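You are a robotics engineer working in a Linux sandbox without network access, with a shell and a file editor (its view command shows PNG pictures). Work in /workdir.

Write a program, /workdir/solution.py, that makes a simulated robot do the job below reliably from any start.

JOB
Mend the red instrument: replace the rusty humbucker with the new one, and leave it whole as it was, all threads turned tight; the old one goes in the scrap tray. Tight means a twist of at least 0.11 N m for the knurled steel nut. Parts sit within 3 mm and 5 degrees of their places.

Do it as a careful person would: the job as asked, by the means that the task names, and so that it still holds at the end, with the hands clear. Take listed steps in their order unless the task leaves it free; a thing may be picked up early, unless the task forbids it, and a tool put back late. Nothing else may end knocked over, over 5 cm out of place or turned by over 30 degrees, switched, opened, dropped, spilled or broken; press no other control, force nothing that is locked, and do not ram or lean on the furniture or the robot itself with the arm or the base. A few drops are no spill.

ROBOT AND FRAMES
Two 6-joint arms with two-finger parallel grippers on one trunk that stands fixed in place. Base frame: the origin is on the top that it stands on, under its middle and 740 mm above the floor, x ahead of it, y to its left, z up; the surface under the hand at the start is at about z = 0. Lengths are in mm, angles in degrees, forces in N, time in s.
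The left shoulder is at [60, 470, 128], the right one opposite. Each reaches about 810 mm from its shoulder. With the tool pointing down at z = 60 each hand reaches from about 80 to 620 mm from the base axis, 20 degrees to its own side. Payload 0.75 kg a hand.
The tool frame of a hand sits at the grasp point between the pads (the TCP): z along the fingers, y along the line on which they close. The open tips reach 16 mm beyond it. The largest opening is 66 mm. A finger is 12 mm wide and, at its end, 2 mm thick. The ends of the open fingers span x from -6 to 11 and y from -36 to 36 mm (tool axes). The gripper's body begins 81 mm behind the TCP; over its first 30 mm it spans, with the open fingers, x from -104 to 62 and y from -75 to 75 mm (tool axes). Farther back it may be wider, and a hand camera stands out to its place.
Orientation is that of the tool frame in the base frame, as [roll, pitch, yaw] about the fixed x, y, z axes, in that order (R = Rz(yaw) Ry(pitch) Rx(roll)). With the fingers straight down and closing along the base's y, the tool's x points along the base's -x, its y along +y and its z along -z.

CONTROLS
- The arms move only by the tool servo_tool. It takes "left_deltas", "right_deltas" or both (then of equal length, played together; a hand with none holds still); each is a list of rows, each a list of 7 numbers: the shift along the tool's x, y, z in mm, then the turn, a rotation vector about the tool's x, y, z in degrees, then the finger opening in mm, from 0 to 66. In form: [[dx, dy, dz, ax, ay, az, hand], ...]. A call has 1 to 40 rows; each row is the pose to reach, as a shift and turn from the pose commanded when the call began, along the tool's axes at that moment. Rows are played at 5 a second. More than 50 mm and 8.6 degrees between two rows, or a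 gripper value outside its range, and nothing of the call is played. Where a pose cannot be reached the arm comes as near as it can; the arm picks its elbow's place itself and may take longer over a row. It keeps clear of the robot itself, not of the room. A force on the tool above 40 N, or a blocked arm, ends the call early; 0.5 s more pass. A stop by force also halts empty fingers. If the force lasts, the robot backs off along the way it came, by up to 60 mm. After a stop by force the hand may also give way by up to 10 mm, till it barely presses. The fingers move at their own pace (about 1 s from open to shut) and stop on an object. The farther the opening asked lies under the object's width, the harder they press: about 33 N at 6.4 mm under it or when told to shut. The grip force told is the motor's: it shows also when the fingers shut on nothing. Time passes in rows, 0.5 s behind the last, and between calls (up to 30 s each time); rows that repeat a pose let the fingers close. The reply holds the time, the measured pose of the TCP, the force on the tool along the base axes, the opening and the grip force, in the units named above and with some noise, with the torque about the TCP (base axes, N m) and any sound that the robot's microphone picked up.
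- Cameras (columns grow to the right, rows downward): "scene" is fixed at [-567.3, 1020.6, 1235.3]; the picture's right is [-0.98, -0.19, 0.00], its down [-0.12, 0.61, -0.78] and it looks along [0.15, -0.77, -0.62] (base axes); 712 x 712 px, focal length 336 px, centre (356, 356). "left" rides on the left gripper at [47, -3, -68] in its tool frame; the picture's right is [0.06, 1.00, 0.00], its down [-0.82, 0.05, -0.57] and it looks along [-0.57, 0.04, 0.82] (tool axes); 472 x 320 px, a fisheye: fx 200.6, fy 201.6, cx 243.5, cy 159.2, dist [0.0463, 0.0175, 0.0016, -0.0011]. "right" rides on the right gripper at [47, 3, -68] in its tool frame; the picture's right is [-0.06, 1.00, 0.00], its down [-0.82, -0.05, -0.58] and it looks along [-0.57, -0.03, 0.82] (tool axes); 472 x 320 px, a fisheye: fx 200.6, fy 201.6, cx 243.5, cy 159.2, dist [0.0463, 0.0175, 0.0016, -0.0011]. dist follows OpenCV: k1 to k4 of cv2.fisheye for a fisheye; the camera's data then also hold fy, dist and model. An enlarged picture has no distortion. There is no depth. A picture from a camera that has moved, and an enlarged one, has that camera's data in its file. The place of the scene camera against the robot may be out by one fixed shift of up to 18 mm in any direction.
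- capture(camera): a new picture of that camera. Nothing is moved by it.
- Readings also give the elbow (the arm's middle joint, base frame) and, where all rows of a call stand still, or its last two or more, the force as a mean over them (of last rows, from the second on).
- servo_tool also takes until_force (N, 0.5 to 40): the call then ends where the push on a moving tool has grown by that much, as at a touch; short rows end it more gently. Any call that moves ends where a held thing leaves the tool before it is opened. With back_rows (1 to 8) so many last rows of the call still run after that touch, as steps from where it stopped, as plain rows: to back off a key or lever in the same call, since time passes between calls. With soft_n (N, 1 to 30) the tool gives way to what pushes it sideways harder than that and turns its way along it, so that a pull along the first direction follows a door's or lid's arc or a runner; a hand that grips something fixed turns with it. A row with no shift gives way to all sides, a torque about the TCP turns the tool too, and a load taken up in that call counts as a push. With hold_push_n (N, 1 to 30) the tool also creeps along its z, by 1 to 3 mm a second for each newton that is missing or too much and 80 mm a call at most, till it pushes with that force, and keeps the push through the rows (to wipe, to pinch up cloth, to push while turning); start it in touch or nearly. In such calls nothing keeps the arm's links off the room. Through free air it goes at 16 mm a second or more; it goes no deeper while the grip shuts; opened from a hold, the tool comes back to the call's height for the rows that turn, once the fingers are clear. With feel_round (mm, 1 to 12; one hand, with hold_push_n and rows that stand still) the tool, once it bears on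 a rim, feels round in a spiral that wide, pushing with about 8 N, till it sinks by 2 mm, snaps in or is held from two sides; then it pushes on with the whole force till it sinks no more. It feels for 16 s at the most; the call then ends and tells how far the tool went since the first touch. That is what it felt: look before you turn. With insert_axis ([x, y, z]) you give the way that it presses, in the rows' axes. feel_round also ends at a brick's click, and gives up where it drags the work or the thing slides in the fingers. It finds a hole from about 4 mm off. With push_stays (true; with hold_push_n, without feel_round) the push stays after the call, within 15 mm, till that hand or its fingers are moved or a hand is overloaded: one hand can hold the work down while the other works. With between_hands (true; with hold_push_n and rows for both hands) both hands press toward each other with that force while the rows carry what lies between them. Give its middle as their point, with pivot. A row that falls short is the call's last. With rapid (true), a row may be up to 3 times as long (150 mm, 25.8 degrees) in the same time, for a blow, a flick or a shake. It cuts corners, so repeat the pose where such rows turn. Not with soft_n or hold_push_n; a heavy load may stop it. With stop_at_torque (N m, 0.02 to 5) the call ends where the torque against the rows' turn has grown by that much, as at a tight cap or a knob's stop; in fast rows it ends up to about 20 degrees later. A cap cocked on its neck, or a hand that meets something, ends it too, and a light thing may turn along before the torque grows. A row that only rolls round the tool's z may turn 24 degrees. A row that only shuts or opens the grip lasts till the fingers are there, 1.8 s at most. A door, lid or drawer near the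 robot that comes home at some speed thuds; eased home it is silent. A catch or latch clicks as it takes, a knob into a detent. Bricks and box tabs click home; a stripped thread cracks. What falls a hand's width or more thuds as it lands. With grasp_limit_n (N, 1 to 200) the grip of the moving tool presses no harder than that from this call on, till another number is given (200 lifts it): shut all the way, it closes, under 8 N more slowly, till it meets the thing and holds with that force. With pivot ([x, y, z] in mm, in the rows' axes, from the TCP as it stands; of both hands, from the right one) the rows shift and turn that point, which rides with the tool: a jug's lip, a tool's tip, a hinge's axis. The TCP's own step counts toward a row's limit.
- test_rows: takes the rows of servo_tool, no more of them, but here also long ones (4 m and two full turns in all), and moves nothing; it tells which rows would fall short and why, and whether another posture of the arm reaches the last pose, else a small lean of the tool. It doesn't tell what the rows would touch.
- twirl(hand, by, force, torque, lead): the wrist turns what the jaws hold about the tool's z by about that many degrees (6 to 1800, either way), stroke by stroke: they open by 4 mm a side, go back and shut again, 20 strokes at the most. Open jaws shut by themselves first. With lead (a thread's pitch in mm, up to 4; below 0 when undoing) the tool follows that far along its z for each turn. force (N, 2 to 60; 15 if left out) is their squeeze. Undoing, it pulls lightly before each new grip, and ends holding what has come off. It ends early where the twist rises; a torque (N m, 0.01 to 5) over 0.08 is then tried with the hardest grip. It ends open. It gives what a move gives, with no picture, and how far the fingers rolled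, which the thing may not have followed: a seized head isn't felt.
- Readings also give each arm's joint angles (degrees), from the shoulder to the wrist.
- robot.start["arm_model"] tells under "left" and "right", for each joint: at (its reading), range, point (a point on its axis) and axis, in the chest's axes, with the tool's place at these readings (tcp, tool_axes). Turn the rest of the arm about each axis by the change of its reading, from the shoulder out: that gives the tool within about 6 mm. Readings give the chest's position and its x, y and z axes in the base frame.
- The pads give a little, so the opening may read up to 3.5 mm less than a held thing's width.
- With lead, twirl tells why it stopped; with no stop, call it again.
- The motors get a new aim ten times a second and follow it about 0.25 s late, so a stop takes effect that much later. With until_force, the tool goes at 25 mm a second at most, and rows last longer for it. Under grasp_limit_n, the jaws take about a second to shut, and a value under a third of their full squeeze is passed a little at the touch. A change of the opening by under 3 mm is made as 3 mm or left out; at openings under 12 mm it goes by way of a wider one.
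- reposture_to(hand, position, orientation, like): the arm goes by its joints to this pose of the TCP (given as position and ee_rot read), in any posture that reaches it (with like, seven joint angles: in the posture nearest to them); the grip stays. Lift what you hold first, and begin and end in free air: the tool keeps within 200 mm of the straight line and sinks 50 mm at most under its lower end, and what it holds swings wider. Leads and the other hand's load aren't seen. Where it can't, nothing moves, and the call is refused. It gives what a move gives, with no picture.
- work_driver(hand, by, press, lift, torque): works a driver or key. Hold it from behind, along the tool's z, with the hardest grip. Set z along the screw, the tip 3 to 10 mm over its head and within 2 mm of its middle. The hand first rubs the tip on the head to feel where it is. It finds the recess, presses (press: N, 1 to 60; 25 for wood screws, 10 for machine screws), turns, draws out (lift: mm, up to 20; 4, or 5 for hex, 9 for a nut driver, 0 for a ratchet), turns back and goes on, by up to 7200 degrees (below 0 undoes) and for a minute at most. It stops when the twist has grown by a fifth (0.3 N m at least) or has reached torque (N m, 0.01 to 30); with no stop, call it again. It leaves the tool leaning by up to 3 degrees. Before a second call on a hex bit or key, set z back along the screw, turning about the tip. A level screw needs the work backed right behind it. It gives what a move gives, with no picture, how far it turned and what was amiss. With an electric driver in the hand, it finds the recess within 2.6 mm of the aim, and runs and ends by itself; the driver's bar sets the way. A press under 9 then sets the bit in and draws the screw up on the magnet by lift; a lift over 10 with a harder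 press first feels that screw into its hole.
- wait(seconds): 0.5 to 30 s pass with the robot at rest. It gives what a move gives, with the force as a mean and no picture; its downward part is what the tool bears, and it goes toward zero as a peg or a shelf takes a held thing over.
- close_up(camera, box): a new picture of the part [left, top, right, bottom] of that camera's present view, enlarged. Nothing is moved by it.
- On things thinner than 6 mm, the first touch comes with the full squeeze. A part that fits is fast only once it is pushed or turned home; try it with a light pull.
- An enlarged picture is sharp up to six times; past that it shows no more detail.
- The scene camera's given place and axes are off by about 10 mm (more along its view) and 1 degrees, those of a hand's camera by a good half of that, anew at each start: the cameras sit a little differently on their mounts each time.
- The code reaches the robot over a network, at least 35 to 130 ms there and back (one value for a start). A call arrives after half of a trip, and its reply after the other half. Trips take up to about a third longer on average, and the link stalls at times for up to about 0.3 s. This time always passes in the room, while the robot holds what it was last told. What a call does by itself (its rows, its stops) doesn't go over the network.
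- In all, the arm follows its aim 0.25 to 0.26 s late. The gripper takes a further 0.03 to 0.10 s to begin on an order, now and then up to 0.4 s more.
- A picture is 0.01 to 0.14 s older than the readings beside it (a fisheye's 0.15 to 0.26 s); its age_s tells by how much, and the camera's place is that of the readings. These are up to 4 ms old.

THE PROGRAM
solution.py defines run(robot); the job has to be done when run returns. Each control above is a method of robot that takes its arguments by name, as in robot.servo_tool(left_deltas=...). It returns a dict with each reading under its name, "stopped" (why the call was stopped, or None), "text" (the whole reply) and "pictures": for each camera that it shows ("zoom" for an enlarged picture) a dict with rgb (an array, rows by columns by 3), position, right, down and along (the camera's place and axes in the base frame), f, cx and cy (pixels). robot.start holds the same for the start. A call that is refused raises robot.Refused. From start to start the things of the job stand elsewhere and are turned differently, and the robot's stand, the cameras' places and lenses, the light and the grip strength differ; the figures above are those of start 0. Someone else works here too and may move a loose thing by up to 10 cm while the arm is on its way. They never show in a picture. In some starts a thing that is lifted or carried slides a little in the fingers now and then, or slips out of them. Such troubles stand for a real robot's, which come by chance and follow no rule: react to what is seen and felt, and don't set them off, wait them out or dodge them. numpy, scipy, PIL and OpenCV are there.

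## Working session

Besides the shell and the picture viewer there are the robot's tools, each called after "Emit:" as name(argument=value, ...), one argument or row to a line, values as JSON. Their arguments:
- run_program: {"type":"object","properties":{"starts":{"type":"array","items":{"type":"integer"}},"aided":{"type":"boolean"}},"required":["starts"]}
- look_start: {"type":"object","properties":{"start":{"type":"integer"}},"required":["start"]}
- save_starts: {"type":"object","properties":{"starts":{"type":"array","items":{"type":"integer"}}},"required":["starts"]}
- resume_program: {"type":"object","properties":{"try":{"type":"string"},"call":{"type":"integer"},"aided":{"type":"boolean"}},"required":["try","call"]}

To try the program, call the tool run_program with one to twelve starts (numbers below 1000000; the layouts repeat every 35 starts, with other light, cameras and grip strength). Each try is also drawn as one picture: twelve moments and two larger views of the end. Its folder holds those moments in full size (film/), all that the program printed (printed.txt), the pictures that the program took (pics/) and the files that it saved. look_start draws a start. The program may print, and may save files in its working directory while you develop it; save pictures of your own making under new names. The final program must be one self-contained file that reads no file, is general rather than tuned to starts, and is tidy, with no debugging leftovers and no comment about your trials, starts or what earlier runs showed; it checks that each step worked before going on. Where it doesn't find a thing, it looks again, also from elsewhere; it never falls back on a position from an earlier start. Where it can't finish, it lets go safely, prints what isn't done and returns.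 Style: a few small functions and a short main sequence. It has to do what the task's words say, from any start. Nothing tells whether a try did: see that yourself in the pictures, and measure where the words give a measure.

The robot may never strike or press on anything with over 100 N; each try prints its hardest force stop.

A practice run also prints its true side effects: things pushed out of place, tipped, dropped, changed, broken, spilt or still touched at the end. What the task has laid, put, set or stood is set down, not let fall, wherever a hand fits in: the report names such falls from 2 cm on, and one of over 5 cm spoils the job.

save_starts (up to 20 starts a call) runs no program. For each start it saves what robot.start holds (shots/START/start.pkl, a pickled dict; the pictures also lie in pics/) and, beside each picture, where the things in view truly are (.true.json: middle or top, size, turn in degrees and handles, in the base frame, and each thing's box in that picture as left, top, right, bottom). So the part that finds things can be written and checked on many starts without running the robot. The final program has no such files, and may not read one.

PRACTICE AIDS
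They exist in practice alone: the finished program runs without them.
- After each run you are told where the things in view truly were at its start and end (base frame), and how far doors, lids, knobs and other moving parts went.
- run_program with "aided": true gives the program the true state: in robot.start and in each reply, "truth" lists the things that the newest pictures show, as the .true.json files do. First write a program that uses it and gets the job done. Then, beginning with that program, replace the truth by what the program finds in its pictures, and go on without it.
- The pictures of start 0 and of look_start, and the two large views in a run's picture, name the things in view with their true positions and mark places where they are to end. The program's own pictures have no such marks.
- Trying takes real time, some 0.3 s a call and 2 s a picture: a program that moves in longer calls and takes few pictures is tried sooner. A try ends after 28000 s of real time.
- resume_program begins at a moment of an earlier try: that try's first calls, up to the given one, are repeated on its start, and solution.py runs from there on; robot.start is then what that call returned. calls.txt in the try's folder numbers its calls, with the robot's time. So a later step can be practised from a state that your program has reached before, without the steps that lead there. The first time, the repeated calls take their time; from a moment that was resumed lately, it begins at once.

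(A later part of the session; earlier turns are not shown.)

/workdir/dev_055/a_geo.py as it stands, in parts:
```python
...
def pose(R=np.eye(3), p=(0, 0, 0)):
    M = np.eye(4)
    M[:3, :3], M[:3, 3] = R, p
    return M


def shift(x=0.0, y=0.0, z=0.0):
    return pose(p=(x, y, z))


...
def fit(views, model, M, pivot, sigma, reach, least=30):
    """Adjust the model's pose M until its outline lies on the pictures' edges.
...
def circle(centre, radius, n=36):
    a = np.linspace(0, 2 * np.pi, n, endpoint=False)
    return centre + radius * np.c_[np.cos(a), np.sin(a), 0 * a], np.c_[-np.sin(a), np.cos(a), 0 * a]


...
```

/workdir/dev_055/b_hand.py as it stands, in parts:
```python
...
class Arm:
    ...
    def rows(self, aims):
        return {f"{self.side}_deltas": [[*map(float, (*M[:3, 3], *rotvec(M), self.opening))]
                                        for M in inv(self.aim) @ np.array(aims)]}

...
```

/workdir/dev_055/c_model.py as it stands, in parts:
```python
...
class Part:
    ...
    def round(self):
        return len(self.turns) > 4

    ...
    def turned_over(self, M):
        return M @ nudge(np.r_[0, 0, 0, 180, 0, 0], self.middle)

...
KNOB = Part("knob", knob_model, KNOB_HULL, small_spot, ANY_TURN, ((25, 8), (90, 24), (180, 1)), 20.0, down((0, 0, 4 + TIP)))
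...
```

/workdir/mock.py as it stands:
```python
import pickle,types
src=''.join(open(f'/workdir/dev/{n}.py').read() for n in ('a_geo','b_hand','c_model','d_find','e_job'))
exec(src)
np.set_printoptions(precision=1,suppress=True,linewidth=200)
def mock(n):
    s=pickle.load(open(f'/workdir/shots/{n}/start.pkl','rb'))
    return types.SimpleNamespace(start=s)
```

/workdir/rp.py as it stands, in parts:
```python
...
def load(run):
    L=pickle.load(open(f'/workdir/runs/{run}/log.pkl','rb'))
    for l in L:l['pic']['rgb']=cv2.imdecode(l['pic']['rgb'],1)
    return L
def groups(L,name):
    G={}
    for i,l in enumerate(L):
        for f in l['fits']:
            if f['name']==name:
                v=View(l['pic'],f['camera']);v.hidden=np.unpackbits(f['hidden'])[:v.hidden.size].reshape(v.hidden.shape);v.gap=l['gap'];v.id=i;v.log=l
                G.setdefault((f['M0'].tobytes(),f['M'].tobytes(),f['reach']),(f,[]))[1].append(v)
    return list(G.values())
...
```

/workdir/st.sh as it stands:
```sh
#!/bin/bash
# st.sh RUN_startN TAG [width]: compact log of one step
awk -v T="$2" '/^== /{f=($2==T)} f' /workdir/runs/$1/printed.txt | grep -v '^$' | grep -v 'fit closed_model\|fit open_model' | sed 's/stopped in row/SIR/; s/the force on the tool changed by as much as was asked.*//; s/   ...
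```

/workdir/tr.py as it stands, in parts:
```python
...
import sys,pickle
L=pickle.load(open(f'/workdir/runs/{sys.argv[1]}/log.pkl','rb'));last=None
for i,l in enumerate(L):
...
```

```bash
cd /workdir && ./st.sh 057_start134 knob1 200 | head -120
```

```text
== knob1 call 1108
 > choose_grasp [200. 178.6 0.3 0.6 0.7] [ 0. 0. 0. 0. -0. 0.] 32.0
 l rise [281. 71.8 136. ] miss [ 0.6 -0.1 2.9] [-0.2 -0.1 0. ] gap 29.8 c1110 
 l travel [199.2 178. 136. ] miss [-1.9 1.6 -4.3] [0.7 0.2 0.1] gap 32.9 c1111 
 l travel [199.2 178. 80.3] miss [-0.3 1.1 -1.8] [0.2 0.3 0.1] gap 32.9 c1112 
 fit knob_model #[202] share 1.00 ev 4.9 d [-12.03 -7.18 0.62] [-0.11 -0.23 0.07]
 l travel [187.4 171.2 42.6] miss [-0.9 0.5 -0.3] [0. 0.2 0.3] gap 32.9 c1114 
 fit knob_model #[203] share 0.01 ev -4.1 d [ 0.14 -0.67 -0.86] [ 0.53 -0.17 0.14]
Trying again: the knob is not where it was
 l rise [188.3 171. 136. ] miss [1. 0.1 0.1] [-0. -0.1 0. ] gap 32.9 c1116 
 l travel [187.3 170.9 135.9] miss [ 0.1 0. -0.5] [-0. 0. -0.] gap 65.8 c1117 
 > fix False [-1.61 0.99 -0.07 0. -2.17 2.87]
  (best ev #[207]:4.7 #[208]:4.7)
 > search knob [121.9 121.7 -0.1 -1.4 0.4] mid [122. 122. 9.] true []
 > choose_grasp [121.9 121.7 -0.1 28.6 0.4] [ 3.36 0. -0.44 0. 15. -0. ] 32.0
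 l travel [250. 182.4 200. ] miss [ 1.3 -2. -0.6] [ 0.1 -0.1 0.1] gap 65.8 c1136 
 l travel [250. 182.4 200. ] miss [-0.3 0.1 0.6] [-0.3 -0.1 -0. ] gap 65.8 c1137 
 > fix True [-2.38 0.52 0.65 -1.06 -2.07 2.64]
 > free_spot [248. 182. 0. 0.6 0. ]
 l travel [138.2 131.2 135.5] miss [-2. 0.9 0.8] [-0.1 0.1 0.2] gap 31.9 c1142 
 l travel [138.2 131.2 77.5] miss [-0.2 0.5 0.2] [0. 0.1 0.1] gap 31.9 c1143 
 fit knob_model #[211] share 0.98 ev 4.1 d [-1.63 -2.61 3.03] [ 0.27 -0.03 -0.23]
 l travel [128.1 123.5 43.8] miss [-0.5 -0. -0.6] [ 0.3 0.1 -0.1] gap 31.9 c1145 
 fit knob_model #[212] share 0.93 ev 3.7 d [-0.15 0.72 -0.36] [ 0.24 0.07 -0.24]
 l feel [123. 121.4 22.2] miss [-0.4 0.2 0.5] [ 0.2 0.2 -0. ] gap 31.9 c1147 
 l grip at [123.2 121.4 21.3] j6 82.7 F [-0.5, 2.6, -0.3] Tz 0.07 gap 19.8 c1148 
 l take [123.2 121.4 51.3] miss [ 0.3 -0.6 0.5] [-0.2 -0.1 0.3] gap 19.8 c1149 
 fit knob_model #[213] share 0.76 ev 2.3 d [ 0.17 0.23 -0.44] [ 0.16 -0.71 0.19]
 > see_held True [ -1.68 0.11 -0.67 0.28 -15.69 -0.26]
Trying again: the knob slipped out of the fingers
 l grip at [123.5 123. 117.5] j6 89.0 F [-1.6, 1.4, -1.2] Tz 0.02 gap 10.9 c1153 
 l release [132.5 127.6 156.3] miss [-0.8 -1. 0.5] [-0.2 0.2 -0.1] gap 10.9 c1154 
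 l travel [133.3 128.6 155.7] miss [-0.5 -0.2 -0.5] [-0. 0. 0.] gap 65.5 c1155 
 > fix False [-2.38 0.52 0.65 -1.06 -2.07 2.64]
  (best ev #[217]:4.2 #[218]:4.2)
 > search knob [130. 85.1 1.5 -0.8 2.3] mid [130. 85. 10.] true []
 > choose_grasp [130. 85.1 1.5 89.2 2.3] [ 6.5 0. -1.74 0. 30. 0. ] 32.0
 l travel [250. 182.4 200. ] miss [-0.4 0.4 -1.6] [ 0.1 -0. -0.2] gap 65.5 c1190 
 l travel [250. 182.4 200. ] miss [-0.4 0.9 -1.5] [0.2 0.1 0.2] gap 65.5 c1191 
 > fix True [-2.81 0.46 0.72 -1.06 -2.11 2.64]
 > free_spot [ 268. 184. 0. -149.4 0. ]
 l travel [129.8 118.9 134.2] miss [-1. 0.4 -1.9] [0.3 0.1 0.1] gap 31.5 c1199 
 l travel [129.8 118.9 73. ] miss [0.3 1.3 0.6] [ 0.1 -0. 0.1] gap 31.5 c1200 
 fit knob_model #[221] share 0.88 ev 3.4 d [ 0.38 2.85 -0.99] [-2.65 -1.22 0.13]
 l travel [129.6 105.3 37.6] miss [-0.7 0.9 0.2] [-0.2 -0.2 -0.3] gap 31.5 c1202 
 fit knob_model #[222] share 1.00 ev 4.2 d [-0.98 0.6 0.15] [-0.79 -0.29 -0.05]
 l feel [129.1 94.9 18.7] miss [-0.4 -0.2 0. ] [-0.2 -0. -0.1] gap 31.5 c1204 
 l grip at [129.8 94. 19. ] j6 125.2 F [-1.5, -0.5, 0.3] Tz 0.01 gap 19.9 c1205 
 l take [129.8 94. 49. ] miss [ 0.2 -0.4 0.2] [-0.1 0. -0. ] gap 19.9 c1206 
 fit knob_model #[223] share 1.00 ev 3.5 d [-0.55 -0.52 0.27] [ 0.11 -0.13 -0.03]
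 > see_held True [ -3.36 0.04 -1.24 0.25 -30.22 -0.02]
 l rise [129.2 94.8 133.7] miss [ 1.3 -0.9 -0.2] [-0.1 0.1 -0. ] gap 19.9 c1208 
 l roll at [127.7 96. 134.2] j6 -72.4 F [0.7, 1.0, -1.5] Tz 0.01 gap 19.9 c1209 
 l move [262.3 180.8 133.8] miss [ 1.2 -0.4 0.4] [ 0.1 -0.4 -0.3] gap 19.9 c1210 
 l travel [262.3 180.8 133.8] miss [ 1.2 -0.4 0.4] [ 0.1 -0.4 -0.3] gap 19.9 c1210 
 l travel [262.3 180.8 47.9] miss [1.4 0.2 0.1] [ 0.3 -0.3 -0.3] gap 19.9 c1211 
 l feel [262.3 180.8 -2.1] miss [ 2.1 1.4 -22.2] [ 0.1 -0.2 0.1] gap 19.9 c1213 SIR 10 (left hand): 
 l feel [262.3 180.8 -2.1] miss [ 2.3 1.2 -22.1] [-0.1 -0.2 0.3] gap 19.9 c1215 SIR 3 (left hand): 
 l feel [262.3 180.8 -2.1] miss [ 2.4 1.4 -22. ] [-0.1 -0.1 0.2] gap 19.9 c1217 SIR 4 (left hand): 
 l grip at [259.9 179.1 19.9] j6 -61.1 F [-0.6, 0.9, 0.4] Tz 0.02 gap 30.9 c1218 
 l release [242.4 169.1 54.5] miss [-0.7 0.1 1.5] [ 0. -0. -0.2] gap 30.9 c1219 
 fit knob_model #[224] share 0.95 ev 3.9 d [-0.85 0.14 -0.74] [ 0.21 -0.5 -0.4 ]
 > choose_grasp [264.8 182.8 1.3 -0. 0.5] [ 0. 0. 0. 0. -0. 0.] 32.0
 l rise [242.3 168.9 133.9] miss [ 0.6 -0.5 0.2] [-0.2 -0.1 -0.2] gap 30.9 c1222 
 l roll at [240.7 168.7 133.5] j6 50.3 F [-0.3, 1.3, -1.3] Tz -0.04 gap 30.9 c1223 
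 l move [264.3 182.4 136. ] miss [ 1.9 -2.3 3. ] [-0.2 -0.2 0.1] gap 30.9 c1224 
 l travel [264.3 182.4 136. ] miss [ 1.9 -2.3 3. ] [-0.2 -0.2 0.1] gap 30.9 c1224 
 l travel [264.3 182.4 81.3] miss [ 0.8 -0.2 -0.5] [-0. -0. 0.1] gap 30.9 c1225 
 fit knob_model #[225] share 0.88 ev 4.0 d [ 0.43 -4.2 0.65] [-0.92 1.19 -0.13]
 l travel [265.6 178.9 43.6] miss [0.6 0.3 0.6] [-0.1 -0. 0.1] gap 30.9 c1227 
 fit knob_model #[226] share 0.95 ev 4.7 d [-0.25 0.6 0.76] [-0.16 0.03 -0.95]
 l feel [265.1 179.3 22.7] miss [-1. 0.8 0.4] [ 0.1 0.1 -0.1] gap 30.9 c1229 
 l home_in [265.3 179.4 22.7] miss [ 0.1 -0.1 0.5] [0. 0.1 0.1] gap 30.9 c1230 
 l grip at [265.3 179.6 22.2] j6 48.0 F [-0.6, 2.0, 0.7] Tz 0.03 gap 19.6 c1231 
 l take [265.3 179.6 52.2] miss [0.5 0.1 1.7] [-0.2 -0.3 0. ] gap 19.6 c1232 
 fit knob_model #[227] share 0.88 ev 3.2 d [0.1 0.08 0.82] [-0.37 0.01 -0.13]
 > see_held True [ 0.27 0.06 -1.24 0.37 -0.06 0.07]
 l rise [264.9 179.4 136. ] miss [ 0.4 -0.7 1.1] [ 0. -0. -0.1] gap 19.6 c1234 
 l travel [273.1 21.5 136. ] miss [1.5 0.6 2.8] [-0.2 -0.2 0. ] gap 19.6 c1235 
 > tune left sag [-0.06 -1.1 -0.67 0.12 0.18 -0.1 ] friction [0.09 0.82 0.55 0.12 0.18 0.18]
 l travel [273.1 21.5 118.3] miss [ 0.5 -0.5 2.4] [-0.2 -0.2 0. ] gap 19.6 c1241 
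 > fix True [-0.49 0.63 -0.91 0.2 -1.82 2.96]
 fit knob_model #[230] share 0.97 ev 3.9 d [-0.12 0.11 0.19] [0.23 0.14 0.11]
 > see_held True [ 0.42 0.11 -1.52 0.15 0.08 -0.05]
 l feel [273.2 21.5 100. ] miss [-0. -0.5 -0.5] [ 0. -0.3 0.3] gap 19.6 c1245 
 > fix True [-0.57 0.67 -0.75 0.19 -1.73 2.93]
 fit knob_model #[233] share 1.00 ev 4.2 d [-0.01 0.01 0.1 ] [-0.02 0.05 0.51]
 > see_held True [ 0.43 0.12 -1.52 0.17 0.13 -0.56]
 l home_in [273.4 21.7 96. ] miss [-0. -0.1 -1. ] [-0. -0.1 -0.1] gap 19.6 c1249 
 > fix True [-0.6 0.67 -0.63 0.18 -1.69 2.92]
 fit knob_model #[236] share 1.00 ev 4.2 d [ 0.01 0.01 -0.03] [-0.04 0.01 0.47]
 > see_held True [ 0.42 0.11 -1.5 0.22 0.13 -1.03]
 l home_in [273.2 21.5 89. ] miss [-0.8 -0.2 -5.5] [0.3 0.1 0. ] gap 19.6 c1253 
 l home_in [273.2 21.5 89. ] miss [-0.9 -0.1 -5. ] [ 0.4 0.2 -0.1] gap 19.5 c1254 
 l home_in [273.2 21.5 89. ] miss [-0.9 -0.1 -4.9] [ 0.4 0.3 -0.2] gap 19.5 c1255 
 l home_in [273.2 21.5 89. ] miss [-0.9 0. -4.9] [ 0.3 0.3 -0. ] gap 19.5 c1256 
 l home_in [273.1 21.7 89. ] miss [-1.1 0.3 -4.9] [-0. -0.1 -0.1] gap 19.5 c1257 
 l home_in [273.2 21.5 89. ] miss [-1. 0.1 -4.8] [ 0.5 0.3 -0.1] gap 19.5 c1258 
 l home_in [273.2 21.5 89. ] miss [-1. 0.2 -4.9] [ 0.4 0.2 -0. ] gap 19.5 c1259 
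 l home_in [273.2 21.5 89. ] miss [-1.2 0.3 -4.5] [ 0.5 0.3 -0.2] gap 19.5 c1260 
 l home_in [273.2 21.5 89. ] miss [-1.3 0.4 -4.4] [ 0.2 0.1 -0.3] gap 19.5 c1261 
 l home_in [273.1 21.6 89. ] miss [-1.3 0.4 -4.4] [ 0.4 0.2 -0. ] gap 19.5 c1262 
 l home_in [273.2 21.5 89. ] miss [-1.2 0.3 -4.4] [ 0.5 0.2 -0. ] gap 19.5 c1263 
 l home_in [273.2 21.5 89. ] miss [-1.3 0.3 -4.4] [ 0.4 0.3 -0. ] gap 19.5 c1264 
 fit knob_model #[237] share 0.98 ev 4.0 d [-0.58 -0.11 2.03] [0.76 0.35 0.07]
 > see_held True [ 1.01 0.19 -3.37 -0.6 0.46 -1.07]
 l insert [274.5 21.1 100.1] miss [-0.8 1.9 -0.4] [0.1 0. 0. ] gap 19.5 c1266 
 fit knob_model #[238] share 0.98 ev 4.0 d [ 0.16 0.19 -0.27] [-0.14 -0.19 -0.57]
 > see_held True [ 0.97 0.13 -3.29 -0.46 0.32 -0.52]
 l home_in [274.2 21.9 98.2] miss [ 0.1 -0.2 -0.9] [0.1 0. 0. ] gap 19.5 c1268 
 > fix True [-0.63 0.6 -0.48 0.05 -1.68 2.89]
 fit knob_model #[241] share 0.98 ev 4.0 d [-0.1 -0.01 0.01] [0.1 0. 0.08]
 > see_held True [ 0.98 0.14 -3.3 -0.56 0.33 -0.6 ]
 l home_in [273.6 21.8 94.2] miss [0.2 0.4 0.6] [ 0.1 -0.1 0. ] gap 19.5 c1272 
 > fix True [-0.67 0.85 -0.46 0.02 -1.6 2.88]
 fit knob_model #[244] share 1.00 ev 4.1 d [-0. 0.02 -0.01] [-0.13 -0.02 -0.1 ]
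 > see_held True [ 0.98 0.14 -3.29 -0.44 0.3 -0.49]
 l home_in [273.7 21.7 87.2] miss [-0.1 0.6 -6.3] [0.8 0.3 0. ] gap 19.5 c1276 
 l home_in [273.7 21.7 87.2] miss [-0.1 0.7 -6.3] [ 0.6 0.2 -0.1] gap 19.5 c1277 
 l home_in [273.7 21.7 87.2] miss [-0.2 0.8 -6.2] [0.6 0.2 0. ] gap 19.5 c1278 
```

```bash
cd /workdir && cat q25.py; ls runs/057_start134/; ./st.sh 057_start134 knob1 200 | sed -n 120,175p
```

```text
import pickle,cv2,numpy as np
L=pickle.load(open('runs/054_start116/log.pkl','rb'))
def im(e): return cv2.imdecode(e['pic']['rgb'],1)[...,::-1]
out=[]
for tag,name,idx in (('new','new_model',1),('new','new_model',-1),('scrap','rusty_model',1),('pull0','knob_model',1),('knob1','knob_model',-1),('knob0','knob_model',1)):
    E=[e for e in L if e['tag']==tag and any(f['name']==name for f in e['fits'])]
    out.append(cv2.resize(im(E[idx]),(400,400)))
cv2.imwrite('m.png',np.vstack([np.hstack(out[:3]),np.hstack(out[3:])]))
calls.txt
check.pkl
film
film.png
log.pkl
moves.pkl
pics
printed.txt
solution.py
 l home_in [273.7 21.7 87.2] miss [-0.2 0.8 -6.2] [0.6 0.2 0. ] gap 19.5 c1278 
 l home_in [273.7 21.7 87.2] miss [-0.2 0.8 -5.9] [0.5 0.5 0. ] gap 19.5 c1279 
 l home_in [273.7 21.7 87.2] miss [-0.3 1. -5.7] [ 0.6 0.4 -0.1] gap 19.5 c1280 
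 l home_in [273.7 21.7 87.2] miss [-0.4 1. -5.6] [0.7 0.3 0. ] gap 19.3 c1281 
 l home_in [273.7 21.7 87.2] miss [-0.4 1.1 -5.6] [0.7 0.2 0. ] gap 19.3 c1282 
 l home_in [273.7 21.7 87.2] miss [-0.4 1.1 -5.6] [0.5 0.4 0. ] gap 19.3 c1283 
 l home_in [273.7 21.7 87.2] miss [-0.5 1.1 -5.6] [0.6 0.3 0. ] gap 19.3 c1284 
 l home_in [273.7 21.7 87.2] miss [-0.4 1.1 -5.5] [0.5 0.4 0. ] gap 19.3 c1285 
 l home_in [273.7 21.7 87.2] miss [-0.5 0.9 -4.4] [ 0.7 0.4 -0.1] gap 19.5 c1286 
 l home_in [273.7 21.7 87.2] miss [-0.5 1. -4.3] [0.6 0.4 0.1] gap 19.3 c1287 
 fit knob_model #[245] share 1.00 ev 4.0 d [0.17 0.17 1.62] [ 0.26 3.41 -1.33]
 > see_held True [ 1.31 0.17 -5.08 -0.71 3.7 0.84]
 l press at [273.4 20.6 89.3] j6 60.6 F [0.7, 1.4, 5.8] Tz 0.03 gap 19.3 c1290 the left tool went since the first touch: [-0.8, 0.1, -2.3]
 l insert [273.4 20.6 98.4] miss [-0.1 -0.1 0.8] [-0.1 -0.1 -0. ] gap 19.3 c1291 
 fit knob_model #[246] share 1.00 ev 4.0 d [-0.51 -0.14 2.33] [-0.38 -1.43 0.41]
 > see_held True [ 1.45 0.03 -7.32 -0.4 2.32 0.36]
 l home_in [273.7 21.8 94.2] miss [ 0.4 -0.7 -0. ] [ 0.1 -0.3 -0.1] gap 19.3 c1293 
 > fix True [-0.46 0.56 0.23 -0.02 -1.59 2.88]
 fit knob_model #[249] share 0.98 ev 3.9 d [-0.02 -0. 0.06] [ 0.04 -0.03 0.4 ]
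 > see_held True [ 1.47 0.04 -7.37 -0.44 2.29 -0.05]
 l home_in [273.7 21.9 90.2] miss [-0.3 0.2 -2.2] [-0.1 -0. -0. ] gap 19.3 c1297 
 l home_in [273.9 21.9 90.2] miss [ 0.6 -0.7 0.5] [-0.1 -0.1 -0. ] gap 19.3 c1298 
 l home_in [273.7 21.9 90.2] miss [ 0.2 -0.3 0.3] [-0. 0. 0.] gap 19.3 c1299 
 > fix True [-0.83 0.81 -0.41 -0. -1.59 2.88]
 fit knob_model #[252] share 1.00 ev 4.0 d [0.01 0. 0.09] [ 0.07 -0.01 0.23]
 > see_held True [ 1.46 0.07 -7.36 -0.53 2.29 -0.28]
 l home_in [273.7 21.8 83.2] miss [-0.1 0.5 -6. ] [ 0.4 0.4 -0.1] gap 19.3 c1303 
 l home_in [273.7 21.8 83.2] miss [-0.3 0.6 -3.9] [ 0.4 0.2 -0. ] gap 19.3 c1304 
 l home_in [273.7 21.9 83.2] miss [-0.5 0.7 -3.8] [ 0.5 -0. 0. ] gap 19.3 c1305 
 l home_in [273.9 21.8 83.2] miss [-0.6 1. -3.8] [ 0.5 0.4 -0. ] gap 19.3 c1306 
 l home_in [274. 21.9 83.2] miss [-0.5 1.2 -3.8] [0.6 0.3 0. ] gap 19.3 c1307 
 l home_in [273.9 21.8 83.2] miss [-0.5 1.1 -3.8] [ 0.4 0.2 -0. ] gap 19.3 c1308 
 l home_in [273.9 21.9 83.2] miss [-0.6 1.1 -3.8] [0.5 0.3 0. ] gap 19.3 c1309 
 l home_in [274. 21.9 83.2] miss [-0.5 1.3 -3.8] [0.6 0.2 0.1] gap 19.3 c1310 
 l home_in [273.8 21.9 83.2] miss [-0.6 1.2 -3.8] [ 0.1 0.1 -0. ] gap 19.3 c1311 
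 l home_in [273.9 22. 83.2] miss [-0.6 1.1 -3.8] [ 0.6 0.4 -0.1] gap 19.3 c1312 
 l home_in [273.7 21.8 83.2] miss [-0.7 1. -3.8] [0.4 0.1 0.1] gap 19.3 c1313 
 l home_in [273.9 21.9 83.2] miss [-0.6 1.2 -3.8] [0.4 0.2 0. ] gap 19.3 c1314 
 fit knob_model #[253] share 0.96 ev 3.7 d [-0.02 -0.12 2.17] [ 0.96 2.21 -0.46]
 > see_held True [ 1.7 0.1 -9.68 -1.5 4.51 0.17]
 l press at [274.6 22.6 84.7] j6 59.9 F [0.5, -5.3, 3.9] Tz 0.06 gap 19.1 c1317 the left tool went since the first touch: [0.2, 1.9, -2.4]
 l insert [274.6 22.6 93.9] miss [-0.4 0.5 0.2] [-0.1 -0.1 -0. ] gap 19.1 c1318 
 fit knob_model #[254] share 1.00 ev 3.9 d [-0.19 0.27 2.34] [-0.79 1.05 -0.16]
 > see_held True [ 1.84 0.08 -12.13 -0.72 5.58 0.23]
 l home_in [273.8 21.7 89.5] miss [-0.1 -0.3 1.8] [-0.1 -0.3 0.1] gap 19.1 c1320 
 > fix True [-0.73 0.49 0.07 -0.21 -1.54 2.8 ]
 fit knob_model #[257] share 1.00 ev 3.9 d [-0.15 0.13 0.1 ] [-0.04 -0.01 -0.2 ]
 > see_held True [ 1.88 0.1 -12.24 -0.68 5.58 0.43]
 l home_in [273.9 21.8 85.4] miss [ 0.1 0.2 -0.9] [-0.1 -0.1 -0.1] gap 19.1 c1324 
 > fix True [-0.87 0.56 0.1 -0.24 -1.5 2.8 ]
 fit knob_model #[260] share 1.00 ev 3.9 d [-0.01 0. -0.09] [-0.04 0.03 -0.15]
 > see_held True [ 1.89 0.1 -12.25 -0.63 5.61 0.58]
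 l home_in [273.9 21.7 78.4] miss [ 0.5 0.1 -6.7] [0.5 0.1 0.2] gap 19.1 c1328 
 l home_in [273.9 21.7 78.4] miss [ 0.2 0.8 -6.6] [ 0.2 0.4 -0. ] gap 19.1 c1329 
 l home_in [273.9 21.7 78.4] miss [-0.2 1.2 -6.5] [0.5 0.2 0.2] gap 19.1 c1330 
 l home_in [273.9 21.7 78.4] miss [-0.3 1.3 -6.3] [0.5 0.4 0.1] gap 19.1 c1331 
```

```bash
cd /workdir && cat > mont.py <<'E'
import pickle,cv2,numpy as np,sys
# mont.py RUN_startN id id ...  (suffix e = draw edges)
L=pickle.load(open(f'runs/{sys.argv[1]}/log.pkl','rb'))
out=[]
for a in sys.argv[2:]:
    e=L[int(a)]; im=cv2.imdecode(e['pic']['rgb'],1)[...,::-1].copy()
    im=cv2.resize(im,(400,400)); cv2.putText(im,a,(5,20),0,.7,(0,255,255),2); out.append(im)
while len(out)%3: out.append(0*out[0])
cv2.imwrite('m.png',np.vstack([np.hstack(out[k:k+3]) for k in range(0,len(out),3)]))
E
rm -f m.png; python3 mont.py 057_start134 202 212 217 222 226 236
```

```text
(no output)
```

View /workdir/m.png

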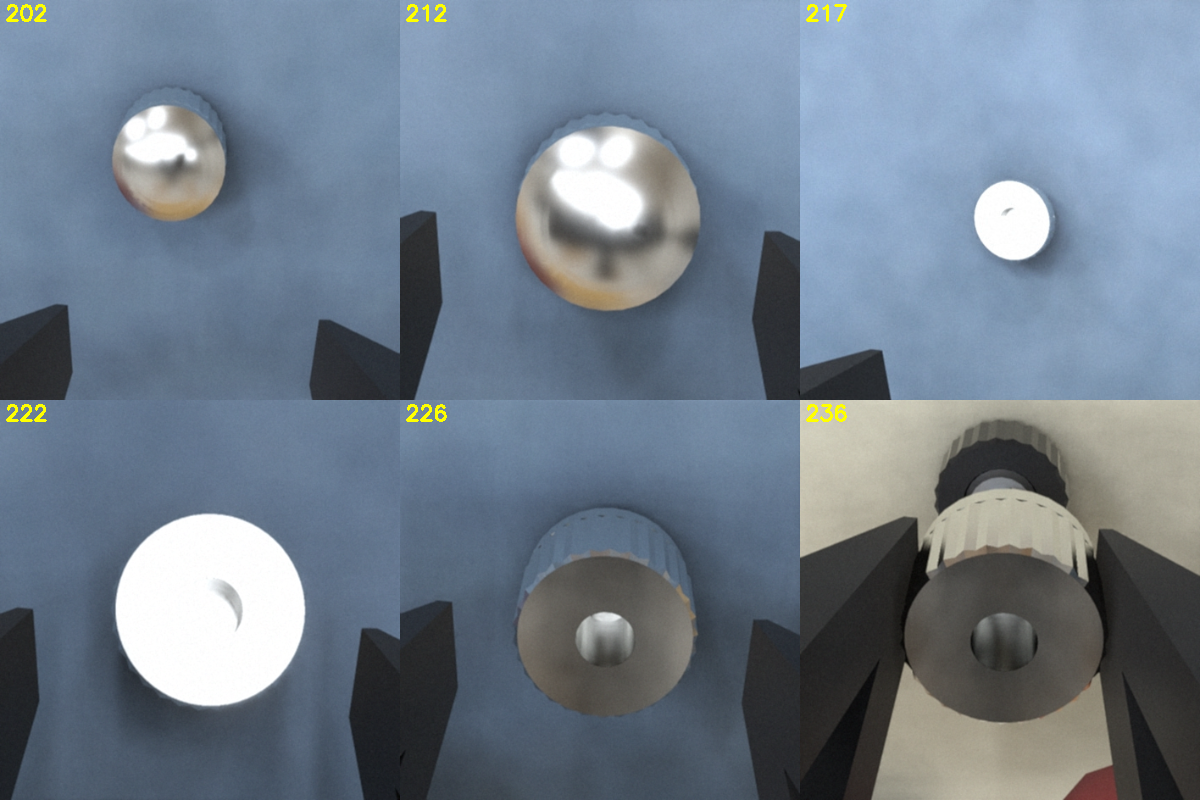

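```bash
cd /workdir && cat dev/a_geo.py
```

```text
"""Replace the rusty humbucker of the red guitar body with the new one.

The arms' readings are off by millimetres and degrees, so every fine step is
aimed by fitting known outlines (fingers, plate, body, parts) to hand-camera
pictures. Poses are 4x4 matrices; lengths are mm and angles degrees.
"""
from contextlib import suppress
from dataclasses import dataclass, replace
from itertools import product
from typing import NamedTuple

import cv2
import numpy as np
from numpy.linalg import inv, norm
from scipy.ndimage import gaussian_filter1d
from scipy.spatial.transform import Rotation


class Failed(Exception):
    """A step that could not be completed."""


class Lost(Failed):
    """A loose part is not where it should be, or has left the fingers."""


class Blocked(Failed):
    """A hand has met something on its way."""


# ---------------------------------------------------------------- geometry

def pose(R=np.eye(3), p=(0, 0, 0)):
    M = np.eye(4)
    M[:3, :3], M[:3, 3] = R, p
    return M


def shift(x=0.0, y=0.0, z=0.0):
    return pose(p=(x, y, z))


def spin(x=0.0, y=0.0, z=0.0):
    return pose(Rotation.from_rotvec((x, y, z), degrees=True).as_matrix())


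def rotvec(M):
    return Rotation.from_matrix(M[:3, :3]).as_rotvec(degrees=True)


def apply(M, X):
    return np.asarray(X, float) @ M[:3, :3].T + M[:3, 3]


def unit(v):
    return v / (norm(v, axis=-1, keepdims=True) + 1e-12)


def nudge(x, pivot):
    """The motion that turns by x[3:] about pivot and then shifts by x[:3]."""
    return shift(*(pivot + x[:3])) @ spin(*x[3:]) @ shift(*-pivot)


def offset(A, B):
    """Shift and turn, along the common frame's axes, that lead from pose A to pose B."""
    return np.r_[B[:3, 3] - A[:3, 3], rotvec(B @ inv(A))]


def moved(A, x):
    return nudge(np.asarray(x, float), A[:3, 3]) @ A


def heading(M):
    return np.degrees(np.arctan2(M[1, 1], M[0, 1])) - 90


def swing(a, b):
    """The least turn that takes direction a to direction b, as a rotation vector."""
    axis = np.cross(a, b)
    return unit(axis) * np.degrees(np.arctan2(norm(axis), np.dot(a, b)))


def slant(M):
    """How far a pose is from standing upright, lying on its side or lying upside down."""
    return abs(wrap(norm(swing(M[:3, 2], (0, 0, 1))), 90))


def wrap(angle, period=360):
    return (angle + period / 2) % period - period / 2


def ramp(v, zero, one):
    return np.clip((v - zero) / (one - zero), 0, 1)


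def down(point, yaw=0.0):
    """Tool pose with the fingers straight down; at yaw 0 the camera looks along +x."""
    return shift(*point) @ spin(z=yaw) @ spin(y=180)


# ---------------------------------------------------------------- fitting outlines to pictures

def camera_pose(pic):
    axes = np.c_[pic["right"], pic["down"], pic["along"]]
    return pose(Rotation.from_matrix(axes).as_matrix(), pic["position"])


def pixels(lens, v):
    """Where points, given in the camera's frame, lie in its picture."""
    if "dist" not in lens:
        return v[..., :2] / np.maximum(v[..., 2:], 1) * lens["f"] + (lens["cx"], lens["cy"])
    angle = np.arctan2(norm(v[..., :2], axis=-1), v[..., 2])[..., None]
    bent = angle * np.polyval([*lens["dist"][::-1], 1], angle ** 2)
    return unit(v[..., :2]) * bent * (lens["f"], lens["fy"]) + (lens["cx"], lens["cy"])


class View:
    """A picture with the pose of its camera and a mask of what the hand hides."""

    def __init__(self, pic, camera):
        self.lens, self.camera = pic, camera
        self.rgb = pic["rgb"].astype(np.float32)
        self.hidden = np.zeros(self.rgb.shape[:2], np.uint8)

    def project(self, X):
        return pixels(self.lens, apply(inv(self.camera), X))

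    def hide(self, X, margin=4):
        hull = cv2.convexHull(self.project(X).clip(-9999, 9999).astype(np.int32))
        cv2.fillConvexPoly(self.hidden, hull, 1)
        cv2.polylines(self.hidden, [hull], True, 1, 2 * margin)

    def shows(self, X):
        uv = self.project(X)
        inside = ((uv > 3) & (uv < np.array(self.hidden.shape[::-1]) - 4)).all(-1)
        inside &= apply(inv(self.camera), X)[..., 2] > 20
        u, v = np.moveaxis(np.where(inside[..., None], uv, 0).astype(int), -1, 0)
        return inside & (self.hidden[v, u] == 0)

    def colours(self, X):
        """Colours at a 2-D array of points; black where they are not shown."""
        rgb = cv2.remap(self.rgb, self.project(X).astype(np.float32), None, cv2.INTER_LINEAR)
        return rgb * self.shows(X)[..., None]


def colour_steps(rgb, uv, normal, reach, tone):
    """Offsets and weights of the four likeliest edges along each normal."""
    step = 0.5 if reach < 10 else 1.0
    s = np.arange(-reach - 4, reach + 4.01, step)
    line = (uv[:, None] + normal[:, None] * s[:, None]).astype(np.float32)
    side = (normal[:, None, ::-1] * (1, -1)).astype(np.float32)
    profile = sum(cv2.remap(rgb, line + k * side, None, cv2.INTER_LINEAR, borderMode=cv2.BORDER_REPLICATE)
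                  for k in (-1, 0, 1)) / 3
    slope = norm(gaussian_filter1d(profile, 0.8 / step, axis=1, order=1), axis=2) / step
    m = int(3 / step)
    a, b, c = slope[:, m - 1:-m - 1], slope[:, m:-m], slope[:, m + 1:1 - m]
    weight = ((b > a) & (b >= c)) * ramp(b, 2, 8) * tone(profile[:, :-2 * m], profile[:, 2 * m:])
    place = s[m:-m] + step * np.clip(0.5 * (a - c) / np.minimum(a - 2 * b + c, -1e-6), -0.5, 0.5)
    best = np.argsort(-weight * (1 + b / 200), 1)[:, :4]
    return np.take_along_axis(place, best, 1), np.take_along_axis(weight, best, 1)


def measure(views, model, M, pivot, reach):
    """Edges near the model's outline, and how they move with the model's pose."""
    found = [(np.zeros((0, 6)), np.zeros((0, 4)), np.zeros((0, 4)))]
    for view in views:
        for X, along, tone in model(apply(inv(M), view.camera[:3, 3]), view):
            X, along = apply(M, X), along @ M[:3, :3].T
            shown = view.shows(X)
            if not shown.any():
                continue
            X, along = X[shown], along[shown]
            v, uv = apply(inv(view.camera), X), view.project(X)
            normal = unit(view.project(X + 0.05 * along) - uv)[:, ::-1] * (-1, 1)
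            g = np.c_[normal, -(normal * v[:, :2]).sum(1) / v[:, 2]] * view.lens["f"] / v[:, 2:]
            g = g @ view.camera[:3, :3].T
            found.append((np.c_[g, np.radians(np.cross(X - pivot, g))],
                          *colour_steps(view.rgb, uv, normal, reach, tone)))
    return [np.concatenate(part) for part in zip(*found)]


class Match(NamedTuple):
    """A fitted pose, the share of the visible outline that lies on edges, and that outline's points."""
    pose: np.ndarray
    share: float = 0.0
    count: int = 0

    @property
    def evidence(self):
        """How far it stands out from a match by chance."""
        return (self.share - 0.45) * np.sqrt(self.count)


def fit(views, model, M, pivot, sigma, reach, least=30):
    """Adjust the model's pose M until its outline lies on the pictures' edges.

    model(eye, view) lists edges as (points, directions, tone), with the inside
    on their left; sigma is the doubt about M (shift, turn about pivot) and reach
    the first search range in pixels.
    """
    pivot, total = np.asarray(pivot, float), np.zeros(6)
    prior = np.diag(1 / np.square(sigma))
    rng = np.random.default_rng(0)
    for reach in [r for r in (80, 50, 25, 12, 5) if r <= reach] + [2]:
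        J, place, weight = measure(views, model, nudge(total, pivot) @ M, pivot + total[:3], reach)
        if len(J) < least:
            return Match(M)
        spread = inv(prior + J.T @ J / len(J) / (reach / 4) ** 2)
        x = rng.multivariate_normal(np.zeros(6), spread, 40 if reach > 2 else 1)
        x[0] = 0
        for width in np.geomspace(reach / 4, max(reach / 10, 0.4), 10):
            miss = place - (x @ J.T)[..., None]
            share = weight * np.exp(-0.5 * (miss / width) ** 2)
            support = share.sum(2) + 0.05
            share /= support[..., None] * (3 * width) ** 2
            pull = (share * miss).sum(2) @ J - (total + x) @ prior
            x += np.linalg.solve((J.T * share.sum(2)[:, None]) @ J + prior, pull[..., None])[..., 0]
        best = np.argmax(np.log(support).sum(1) / 9 - 0.5 * ((total + x) ** 2 @ prior).sum(1))
        total += x[best]
    close = abs(miss[best]) < np.maximum(1.2, 0.2 * norm(J[:, :3], axis=1, keepdims=True))
    return Match(nudge(total, pivot) @ M, (close & (weight > 0.2)).any(1).mean(), len(J))


def polyline(P, spacing, closed=True, trim=0.0):
    """Sample points and directions along a line through the points P."""
    P = np.asarray(P, float)
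    X, along = [], []
    for a, b in zip(P, np.roll(P, -1, 0) if closed else P[1:]):
        d, length = unit(b - a), norm(b - a) - 2 * trim
        n = max(round(length / spacing), 1)
        X += [a + d * (trim + length * (k + 0.5) / n) for k in range(n)]
        along += [d] * n
    return np.array(X), np.array(along)


def at_height(P, z):
    return np.c_[P, np.full(len(P), z)]


def circle(centre, radius, n=36):
    a = np.linspace(0, 2 * np.pi, n, endpoint=False)
    return centre + radius * np.c_[np.cos(a), np.sin(a), 0 * a], np.c_[-np.sin(a), np.cos(a), 0 * a]


def around(M, radius):
    """Eight poses in a level ring round the pose M."""
    return [shift(*step) @ M for step in circle(0, radius, 8)[0]]


def rectangle(x0, x1, y0, y1, z=0.0, spacing=2.0, trim=2.0):
    return polyline(at_height([(x0, y0), (x1, y0), (x1, y1), (x0, y1)], z), spacing, trim=trim)


def prism(rim, low, high, eye):
    """The silhouette of an upright prism as it is seen from above."""
    X, along = rim
    return np.c_[X[:, :2], np.where(np.cross(along, eye - X)[:, 2] < 0, low, high)], along


def facing(rim, eye):
    """The sides of an outline that face the eye."""
    X, along = rim
    keep = np.cross(along, unit(eye - X))[:, 2] < -0.1
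    return X[keep], along[keep]


def in_sight(line, eye, corners):
    """The part of a line that a box does not hide from the eye."""
    X, along = line
    t = (np.array([corners.min(0), corners.max(0)])[:, None] - X) / (eye - X + 1e-9)
    keep = np.maximum(t.min(0).max(1), 0) > t.max(0).min(1)
    return X[keep], along[keep]


def silhouette(points, eye, spacing=1.1):
    """The outline of a convex body as the eye sees it."""
    rays = points - eye
    ahead = unit(rays.mean(0))
    right = unit(np.cross(ahead, (0.1, 0.2, 1)))
    flat = rays @ np.c_[right, np.cross(right, ahead)] * norm(rays.mean(0)) / (rays @ ahead)[:, None]
    ring = cv2.convexHull(flat.astype(np.float32), returnPoints=False)[:, 0]
    ring = np.r_[ring, ring[0]]
    run = np.cumsum(norm(np.diff(flat[ring], axis=0, prepend=flat[ring[:1]]), axis=1))
    steps = np.interp(np.arange(spacing / 2, run[-1], spacing), run, range(len(ring)))
    a, b = points[ring[steps.astype(int)]], points[ring[steps.astype(int) + 1]]
    return a + (b - a) * (steps % 1)[:, None], unit(b - a)


def lathed(profile, n=48):
    """Points on a body of revolution with this profile of (radius, height)."""
    return np.concatenate([circle((0, 0, z), radius, n)[0] for radius, z in profile])


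def box(x, y, z):
    return np.array([(a, b, c) for a in x for b in y for c in z], float)


# Tones: how well the colours inside and outside of an edge suit it.

def dark_tone(a, b):
    return ramp(a.max(-1), 95, 65) * ramp(b.max(-1) - a.max(-1), 8, 30)


def creamy(c):
    r, g, b = np.moveaxis(c + 1, -1, 0)
    return ramp(g / r, 0.8, 0.88) * ramp(g, 60, 90) * ramp(g / b, 0.9, 0.96)


def reddish(c):
    return ramp(c[..., 0] / (c[..., 1:].max(-1) + 8), 1.25, 1.7)


def yellowish(c):
    r, g, b = np.moveaxis(c + 1, -1, 0)
    return ramp(b / g, 0.62, 0.45) * ramp(g / r, 0.55, 0.65)


def brownish(c):
    r, g, b = np.moveaxis(cv2.blur(c, (3, 3)) + 1, -1, 0)
    return ramp(abs(r / g - 1.55), 0.5, 0.38) * ramp(abs(g / b - 1.4), 0.38, 0.28) * ramp(g, 170, 140)


def blackish(c):
    return ramp(c.max(-1), 140, 110) * ramp(c.max(-1) / (c.min(-1) + 5), 1.7, 1.4)


def oddness(rgb, reach):
    """How much each colour of a map differs from nearly all those so many cells away, unless it is the body's red."""
    tone = np.log(cv2.blur(rgb, (3, 3)) + 20)
    steps = circle(0, reach, 16)[0][:, :2].round().astype(int)
    gaps = np.sort([norm(tone - np.roll(tone, step, (0, 1)), axis=-1) for step in steps], 0)
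    return ramp(gaps[1], 0.05, 0.33) * ramp(rgb[..., 0] / (rgb[..., 1:].max(-1) + 8), 2.1, 1.7)


def small_spot(rgb):
    return oddness(rgb, 13)


def black_spot(rgb):
    return oddness(rgb, 30) * blackish(rgb)


def yellow_tone(a, b):
    return ramp(yellowish(a) - yellowish(b), 0.1, 0.5)


def cream_tone(a, b):
    return creamy(a) * (0.3 + 0.7 * ramp(a[..., 1] - b[..., 1], 10, 40))


def silver_tone(a, b):
    return light_tone(a, b) * ramp(a[..., 1] / (a[..., 0] + 1), 0.8, 0.9)


def on_red_tone(a, b):
    return np.maximum(ramp(reddish(b) - reddish(a), 0.2, 0.6), 0.5 * ramp(b.min(-1) - a.max(-1), 20, 60))


def light_tone(a, b):
    return ramp(a[..., 1] - b[..., 1], 8, 30)


def shade_tone(a, b):
    return light_tone(b, a)


def any_tone(a, b):
    return np.ones(a.shape[:-1])
```

```bash
cd /workdir && cat rp.py | head -40; ls runs | tail -50 | tr '\n' ' '; df -h /workdir | tail -1
```

```text
"""replay logged fits with the present models: rp.py RUN NAME"""
import sys
exec(open('/workdir/mock.py').read())
np.set_printoptions(precision=2)
def load(run):
    L=pickle.load(open(f'/workdir/runs/{run}/log.pkl','rb'))
    for l in L:l['pic']['rgb']=cv2.imdecode(l['pic']['rgb'],1)
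    return L
def groups(L,name):
    G={}
    for i,l in enumerate(L):
        for f in l['fits']:
            if f['name']==name:
                v=View(l['pic'],f['camera']);v.hidden=np.unpackbits(f['hidden'])[:v.hidden.size].reshape(v.hidden.shape);v.gap=l['gap'];v.id=i;v.log=l
                G.setdefault((f['M0'].tobytes(),f['M'].tobytes(),f['reach']),(f,[]))[1].append(v)
    return list(G.values())
def dd(M,f):
    d=M@inv(f['M0']);return np.r_[apply(d,f['pivot'])-f['pivot'],rotvec(d)]
def resid(views,model,M,k):
    """median signed offset in mm-ish px of the k-th edge group"""
    J,pl,w=measure(views,lambda e,v:[model(e,v)[k]],M,M[:3,3],3)
    ok=w[:,0]>.2
    if ok.sum()<4:return (0,np.nan)
    return int(ok.sum()),round(float(np.median(pl[ok,0]/norm(J[ok,:2],axis=1))),2)
if __name__=='__main__':
    L=load(sys.argv[1]);model=globals()[sys.argv[2]]
    for f,vs in groups(L,sys.argv[2]):
        M,sh=fit(vs,model,f['M0'],f['pivot'],f['sigma'],f['reach'])
        print([v.id for v in vs],vs[0].log['pose'][:3,3].round(),f"{f['share']:.2f}",dd(f['M'],f),f'| {sh:.2f}',dd(M,f)-dd(f['M'],f),*[resid(vs,model,M,int(k)) for k in sys.argv[3:]])
050_start30 050_start32 050_start34 051_start101 051_start102 051_start103 051_start104 051_start105 051_start106 051_start107 051_start108 052_start106 053_start107 054_start110 054_start111 054_start112 054_start113 054_start114 054_start115 054_start116 054_start117 054_start118 054_start119 054_start120 054_start121 055_start111 055_start122 055_start123 055_start124 055_start125 055_start126 055_start127 055_start128 055_start129 055_start130 055_start131 055_start132 056_start131 057_start133 057_start134 057_start135 057_start136 057_start137 057_start138 057_start139 057_start140 057_start141 057_start142 057_start143 057_start144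 /dev/vda        252G   20G   62G  24% /
```

```bash
cd /workdir && cat > q26.py <<'E'
import sys,glob
src=open('rp.py').read().split("if __name__")[0]; exec(src)
def bore(eye,view): return [(*circle((0,0,0),3.45,36),any_tone)]
for run in sys.argv[1:]:
    L=load(run); rows=[]
    for f,vs in groups(L,'knob_model'):
        if f['share']<0.6 or f['M'][2,2]<0.9 or f['sigma'][0]>3.5: continue
        v=vs[0]; M=f['M']
        T=shift(z=-3)@KNOB.turned_over(M)
        m=KNOB.fit(v,T,(3,3,3,3,3,3),25)
        b=fit([v],bore,m.pose,m.pose[:3,3],(.3,)*6,2)
        rows.append((v.id,v.log['tag'],round(f['share'],2),round(f['ev'],1),round(m.share,2),round(m.evidence,1),round(b.share,2)))
    up=[r for r in rows if not (run=='057_start134' and r[0]>215)]
    dn=[r for r in rows if r not in up]
    print(run,len(up),'upright: worst bore',sorted(up,key=lambda r:-r[-1])[:2],'worst ev gain',sorted(up,key=lambda r:r[3]-r[5])[:1])
    if dn: print(dn[:12], sorted(dn,key=lambda r:r[-1])[:8])
E
OMP_NUM_THREADS=1 python3 q26.py 057_start134 057_start133 057_start135 057_start137 057_start138 055_start122 055_start123 055_start124 055_start125 054_start112 054_start113
```

```text
057_start134 15 upright: worst bore [(193, 'knob0', np.float64(0.98), np.float64(4.1), np.float64(0.83), np.float64(3.8), np.float64(0.69)), (57, 'pull1', np.float64(0.93), np.float64(4.5), np.float64(0.81), np.float64(4.1), np.float64(0.67))] worst ev gain [(194, 'knob0', np.float64(0.93), np.float64(3.7), np.float64(0.82), np.float64(3.7), np.float64(0.67))]
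[(222, 'knob1', np.float64(1.0), np.float64(4.2), np.float64(0.78), np.float64(3.4), np.float64(0.39)), (223, 'knob1', np.float64(1.0), np.float64(3.5), np.float64(1.0), np.float64(5.0), np.float64(1.0)), (226, 'knob1', np.float64(0.95), np.float64(4.7), np.float64(0.82), np.float64(4.2), np.float64(0.94)), (227, 'knob1', np.float64(0.88), np.float64(3.2), np.float64(0.93), np.float64(4.7), np.float64(0.97)), (230, 'knob1', np.float64(0.97), np.float64(3.9), np.float64(0.96), np.float64(5.0), np.float64(0.94)), (233, 'knob1', np.float64(1.0), np.float64(4.2), np.float64(0.99), np.float64(5.3), np.float64(1.0)), (236, 'knob1', np.float64(1.0), np.float64(4.2), np.float64(0.99), np.float64(5.3), np.float64(0.97)), (237, 'knob1', np.float64(0.98), np.float64(4.0), np.float64(0.91), np.float64(4.6), np.float64(0.94)), (238, 'knob1', np.float64(0.98), np.float64(4.0), np.float64(0.9), np.float64(4.5), np.float64(0.92)), (241, 'knob1', np.float64(0.98), np.float64(4.0), np.float64(0.91), np.float64(4.6), np.float64(0.97)), (244, 'knob1', np.float64(1.0), np.float64(4.1), np.float64(0.9), np.float64(4.5), np.float64(0.97)), (245, 'knob1', np.float64(1.0), np.float64(4.0), np.float64(0.99), np.float64(5.2), np.float64(0.94))] [(222, 'knob1', np.float64(1.0), np.float64(4.2), np.float64(0.78), np.float64(3.4), np.float64(0.39)), (268, 'knob1', np.float64(0.85), np.float64(3.1), np.float64(0.88), np.float64(4.3), np.float64(0.86)), (531, 'knob1', np.float64(1.0), np.float64(4.2), np.float64(0.91), np.float64(4.5), np.float64(0.86)), (1099, 'knob1', np.float64(0.88), np.float64(3.3), np.float64(0.91), np.float64(4.7), np.float64(0.86)), (301, 'knob1', np.float64(0.95), np.float64(3.7), np.float64(0.89), np.float64(4.4), np.float64(0.89)), (417, 'knob1', np.float64(1.0), np.float64(4.1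), np.float64(0.95), np.float64(5.0), np.float64(0.89)), (489, 'knob1', np.float64(0.98), np.float64(4.0), np.float64(0.91), np.float64(4.5), np.float64(0.89)), (500, 'knob1', np.float64(1.0), np.float64(4.2), np.float64(0.96), np.float64(5.0), np.float64(0.89))]
057_start133 22 upright: worst bore [(212, 'knob1', np.float64(0.89), np.float64(3.5), np.float64(0.83), np.float64(3.9), np.float64(0.78)), (213, 'knob1', np.float64(0.95), np.float64(4.0), np.float64(0.76), np.float64(3.2), np.float64(0.78))] worst ev gain [(214, 'knob1', np.float64(0.94), np.float64(3.9), np.float64(0.88), np.float64(4.4), np.float64(0.69))]
057_start135 24 upright: worst bore [(202, 'knob0', np.float64(0.95), np.float64(3.9), np.float64(0.79), np.float64(3.5), np.float64(0.53)), (229, 'knob1', np.float64(0.93), np.float64(4.3), np.float64(0.78), np.float64(3.7), np.float64(0.53))] worst ev gain [(218, 'knob1', np.float64(0.87), np.float64(3.4), np.float64(0.77), np.float64(3.3), np.float64(0.42))]
057_start137 22 upright: worst bore [(196, 'knob0', np.float64(0.88), np.float64(3.4), np.float64(0.75), np.float64(3.0), np.float64(0.58)), (44, 'pull0', np.float64(0.98), np.float64(4.9), np.float64(0.77), np.float64(3.6), np.float64(0.56))] worst ev gain [(55, 'pull1', np.float64(0.9), np.float64(3.5), np.float64(0.77), np.float64(3.2), np.float64(0.5))]
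057_start138 22 upright: worst bore [(40, 'pull0', np.float64(0.9), np.float64(3.4), np.float64(0.8), np.float64(3.5), np.float64(0.58)), (209, 'knob0', np.float64(0.95), np.float64(4.5), np.float64(0.73), np.float64(3.2), np.float64(0.53))] worst ev gain [(40, 'pull0', np.float64(0.9), np.float64(3.4), np.float64(0.8), np.float64(3.5), np.float64(0.58))]
055_start122 22 upright: worst bore [(39, 'pull0', np.float64(0.95), np.float64(3.9), np.float64(0.77), np.float64(3.2), np.float64(0.58)), (192, 'knob1', np.float64(0.95), np.float64(3.9), np.float64(0.81), np.float64(3.6), np.float64(0.58))] worst ev gain [(192, 'knob1', np.float64(0.95), np.float64(3.9), np.float64(0.81), np.float64(3.6), np.float64(0.58))]
055_start123 22 upright: worst bore [(38, 'pull0', np.float64(0.95), np.float64(4.7), np.float64(0.76), np.float64(3.4), np.float64(0.56)), (193, 'knob0', np.float64(0.94), np.float64(4.5), np.float64(0.8), np.float64(4.0), np.float64(0.53))] worst ev gain [(209, 'knob1', np.float64(0.95), np.float64(3.9), np.float64(0.83), np.float64(3.9), np.float64(0.53))]
055_start124 22 upright: worst bore [(222, 'knob0', np.float64(0.95), np.float64(3.9), np.float64(0.81), np.float64(3.7), np.float64(0.58)), (220, 'knob0', np.float64(0.95), np.float64(4.0), np.float64(0.71), np.float64(2.6), np.float64(0.56))] worst ev gain [(72, 'pull1', np.float64(0.9), np.float64(3.5), np.float64(0.8), np.float64(3.6), np.float64(0.42))]
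055_start125 22 upright: worst bore [(218, 'knob1', np.float64(0.99), np.float64(4.9), np.float64(0.74), np.float64(3.3), np.float64(0.61)), (180, 'knob0', np.float64(0.98), np.float64(4.9), np.float64(0.8), np.float64(4.0), np.float64(0.58))] worst ev gain [(212, 'knob1', np.float64(0.94), np.float64(3.8), np.float64(0.81), np.float64(3.6), np.float64(0.53))]
054_start112 22 upright: worst bore [(51, 'pull1', np.float64(0.94), np.float64(3.8), np.float64(0.87), np.float64(4.3), np.float64(0.78)), (270, 'knob1', np.float64(0.96), np.float64(3.9), np.float64(0.79), np.float64(3.4), np.float64(0.75))] worst ev gain [(272, 'knob1', np.float64(0.93), np.float64(3.6), np.float64(0.9), np.float64(4.4), np.float64(0.72))]
054_start113 22 upright: worst bore [(54, 'pull1', np.float64(0.96), np.float64(4.7), np.float64(0.87), np.float64(4.7), np.float64(0.69)), (55, 'pull1', np.float64(0.87), np.float64(3.3), np.float64(0.84), np.float64(4.0), np.float64(0.69))] worst ev gain [(55, 'pull1', np.float64(0.87), np.float64(3.3), np.float64(0.84), np.float64(4.0), np.float64(0.69))]
```

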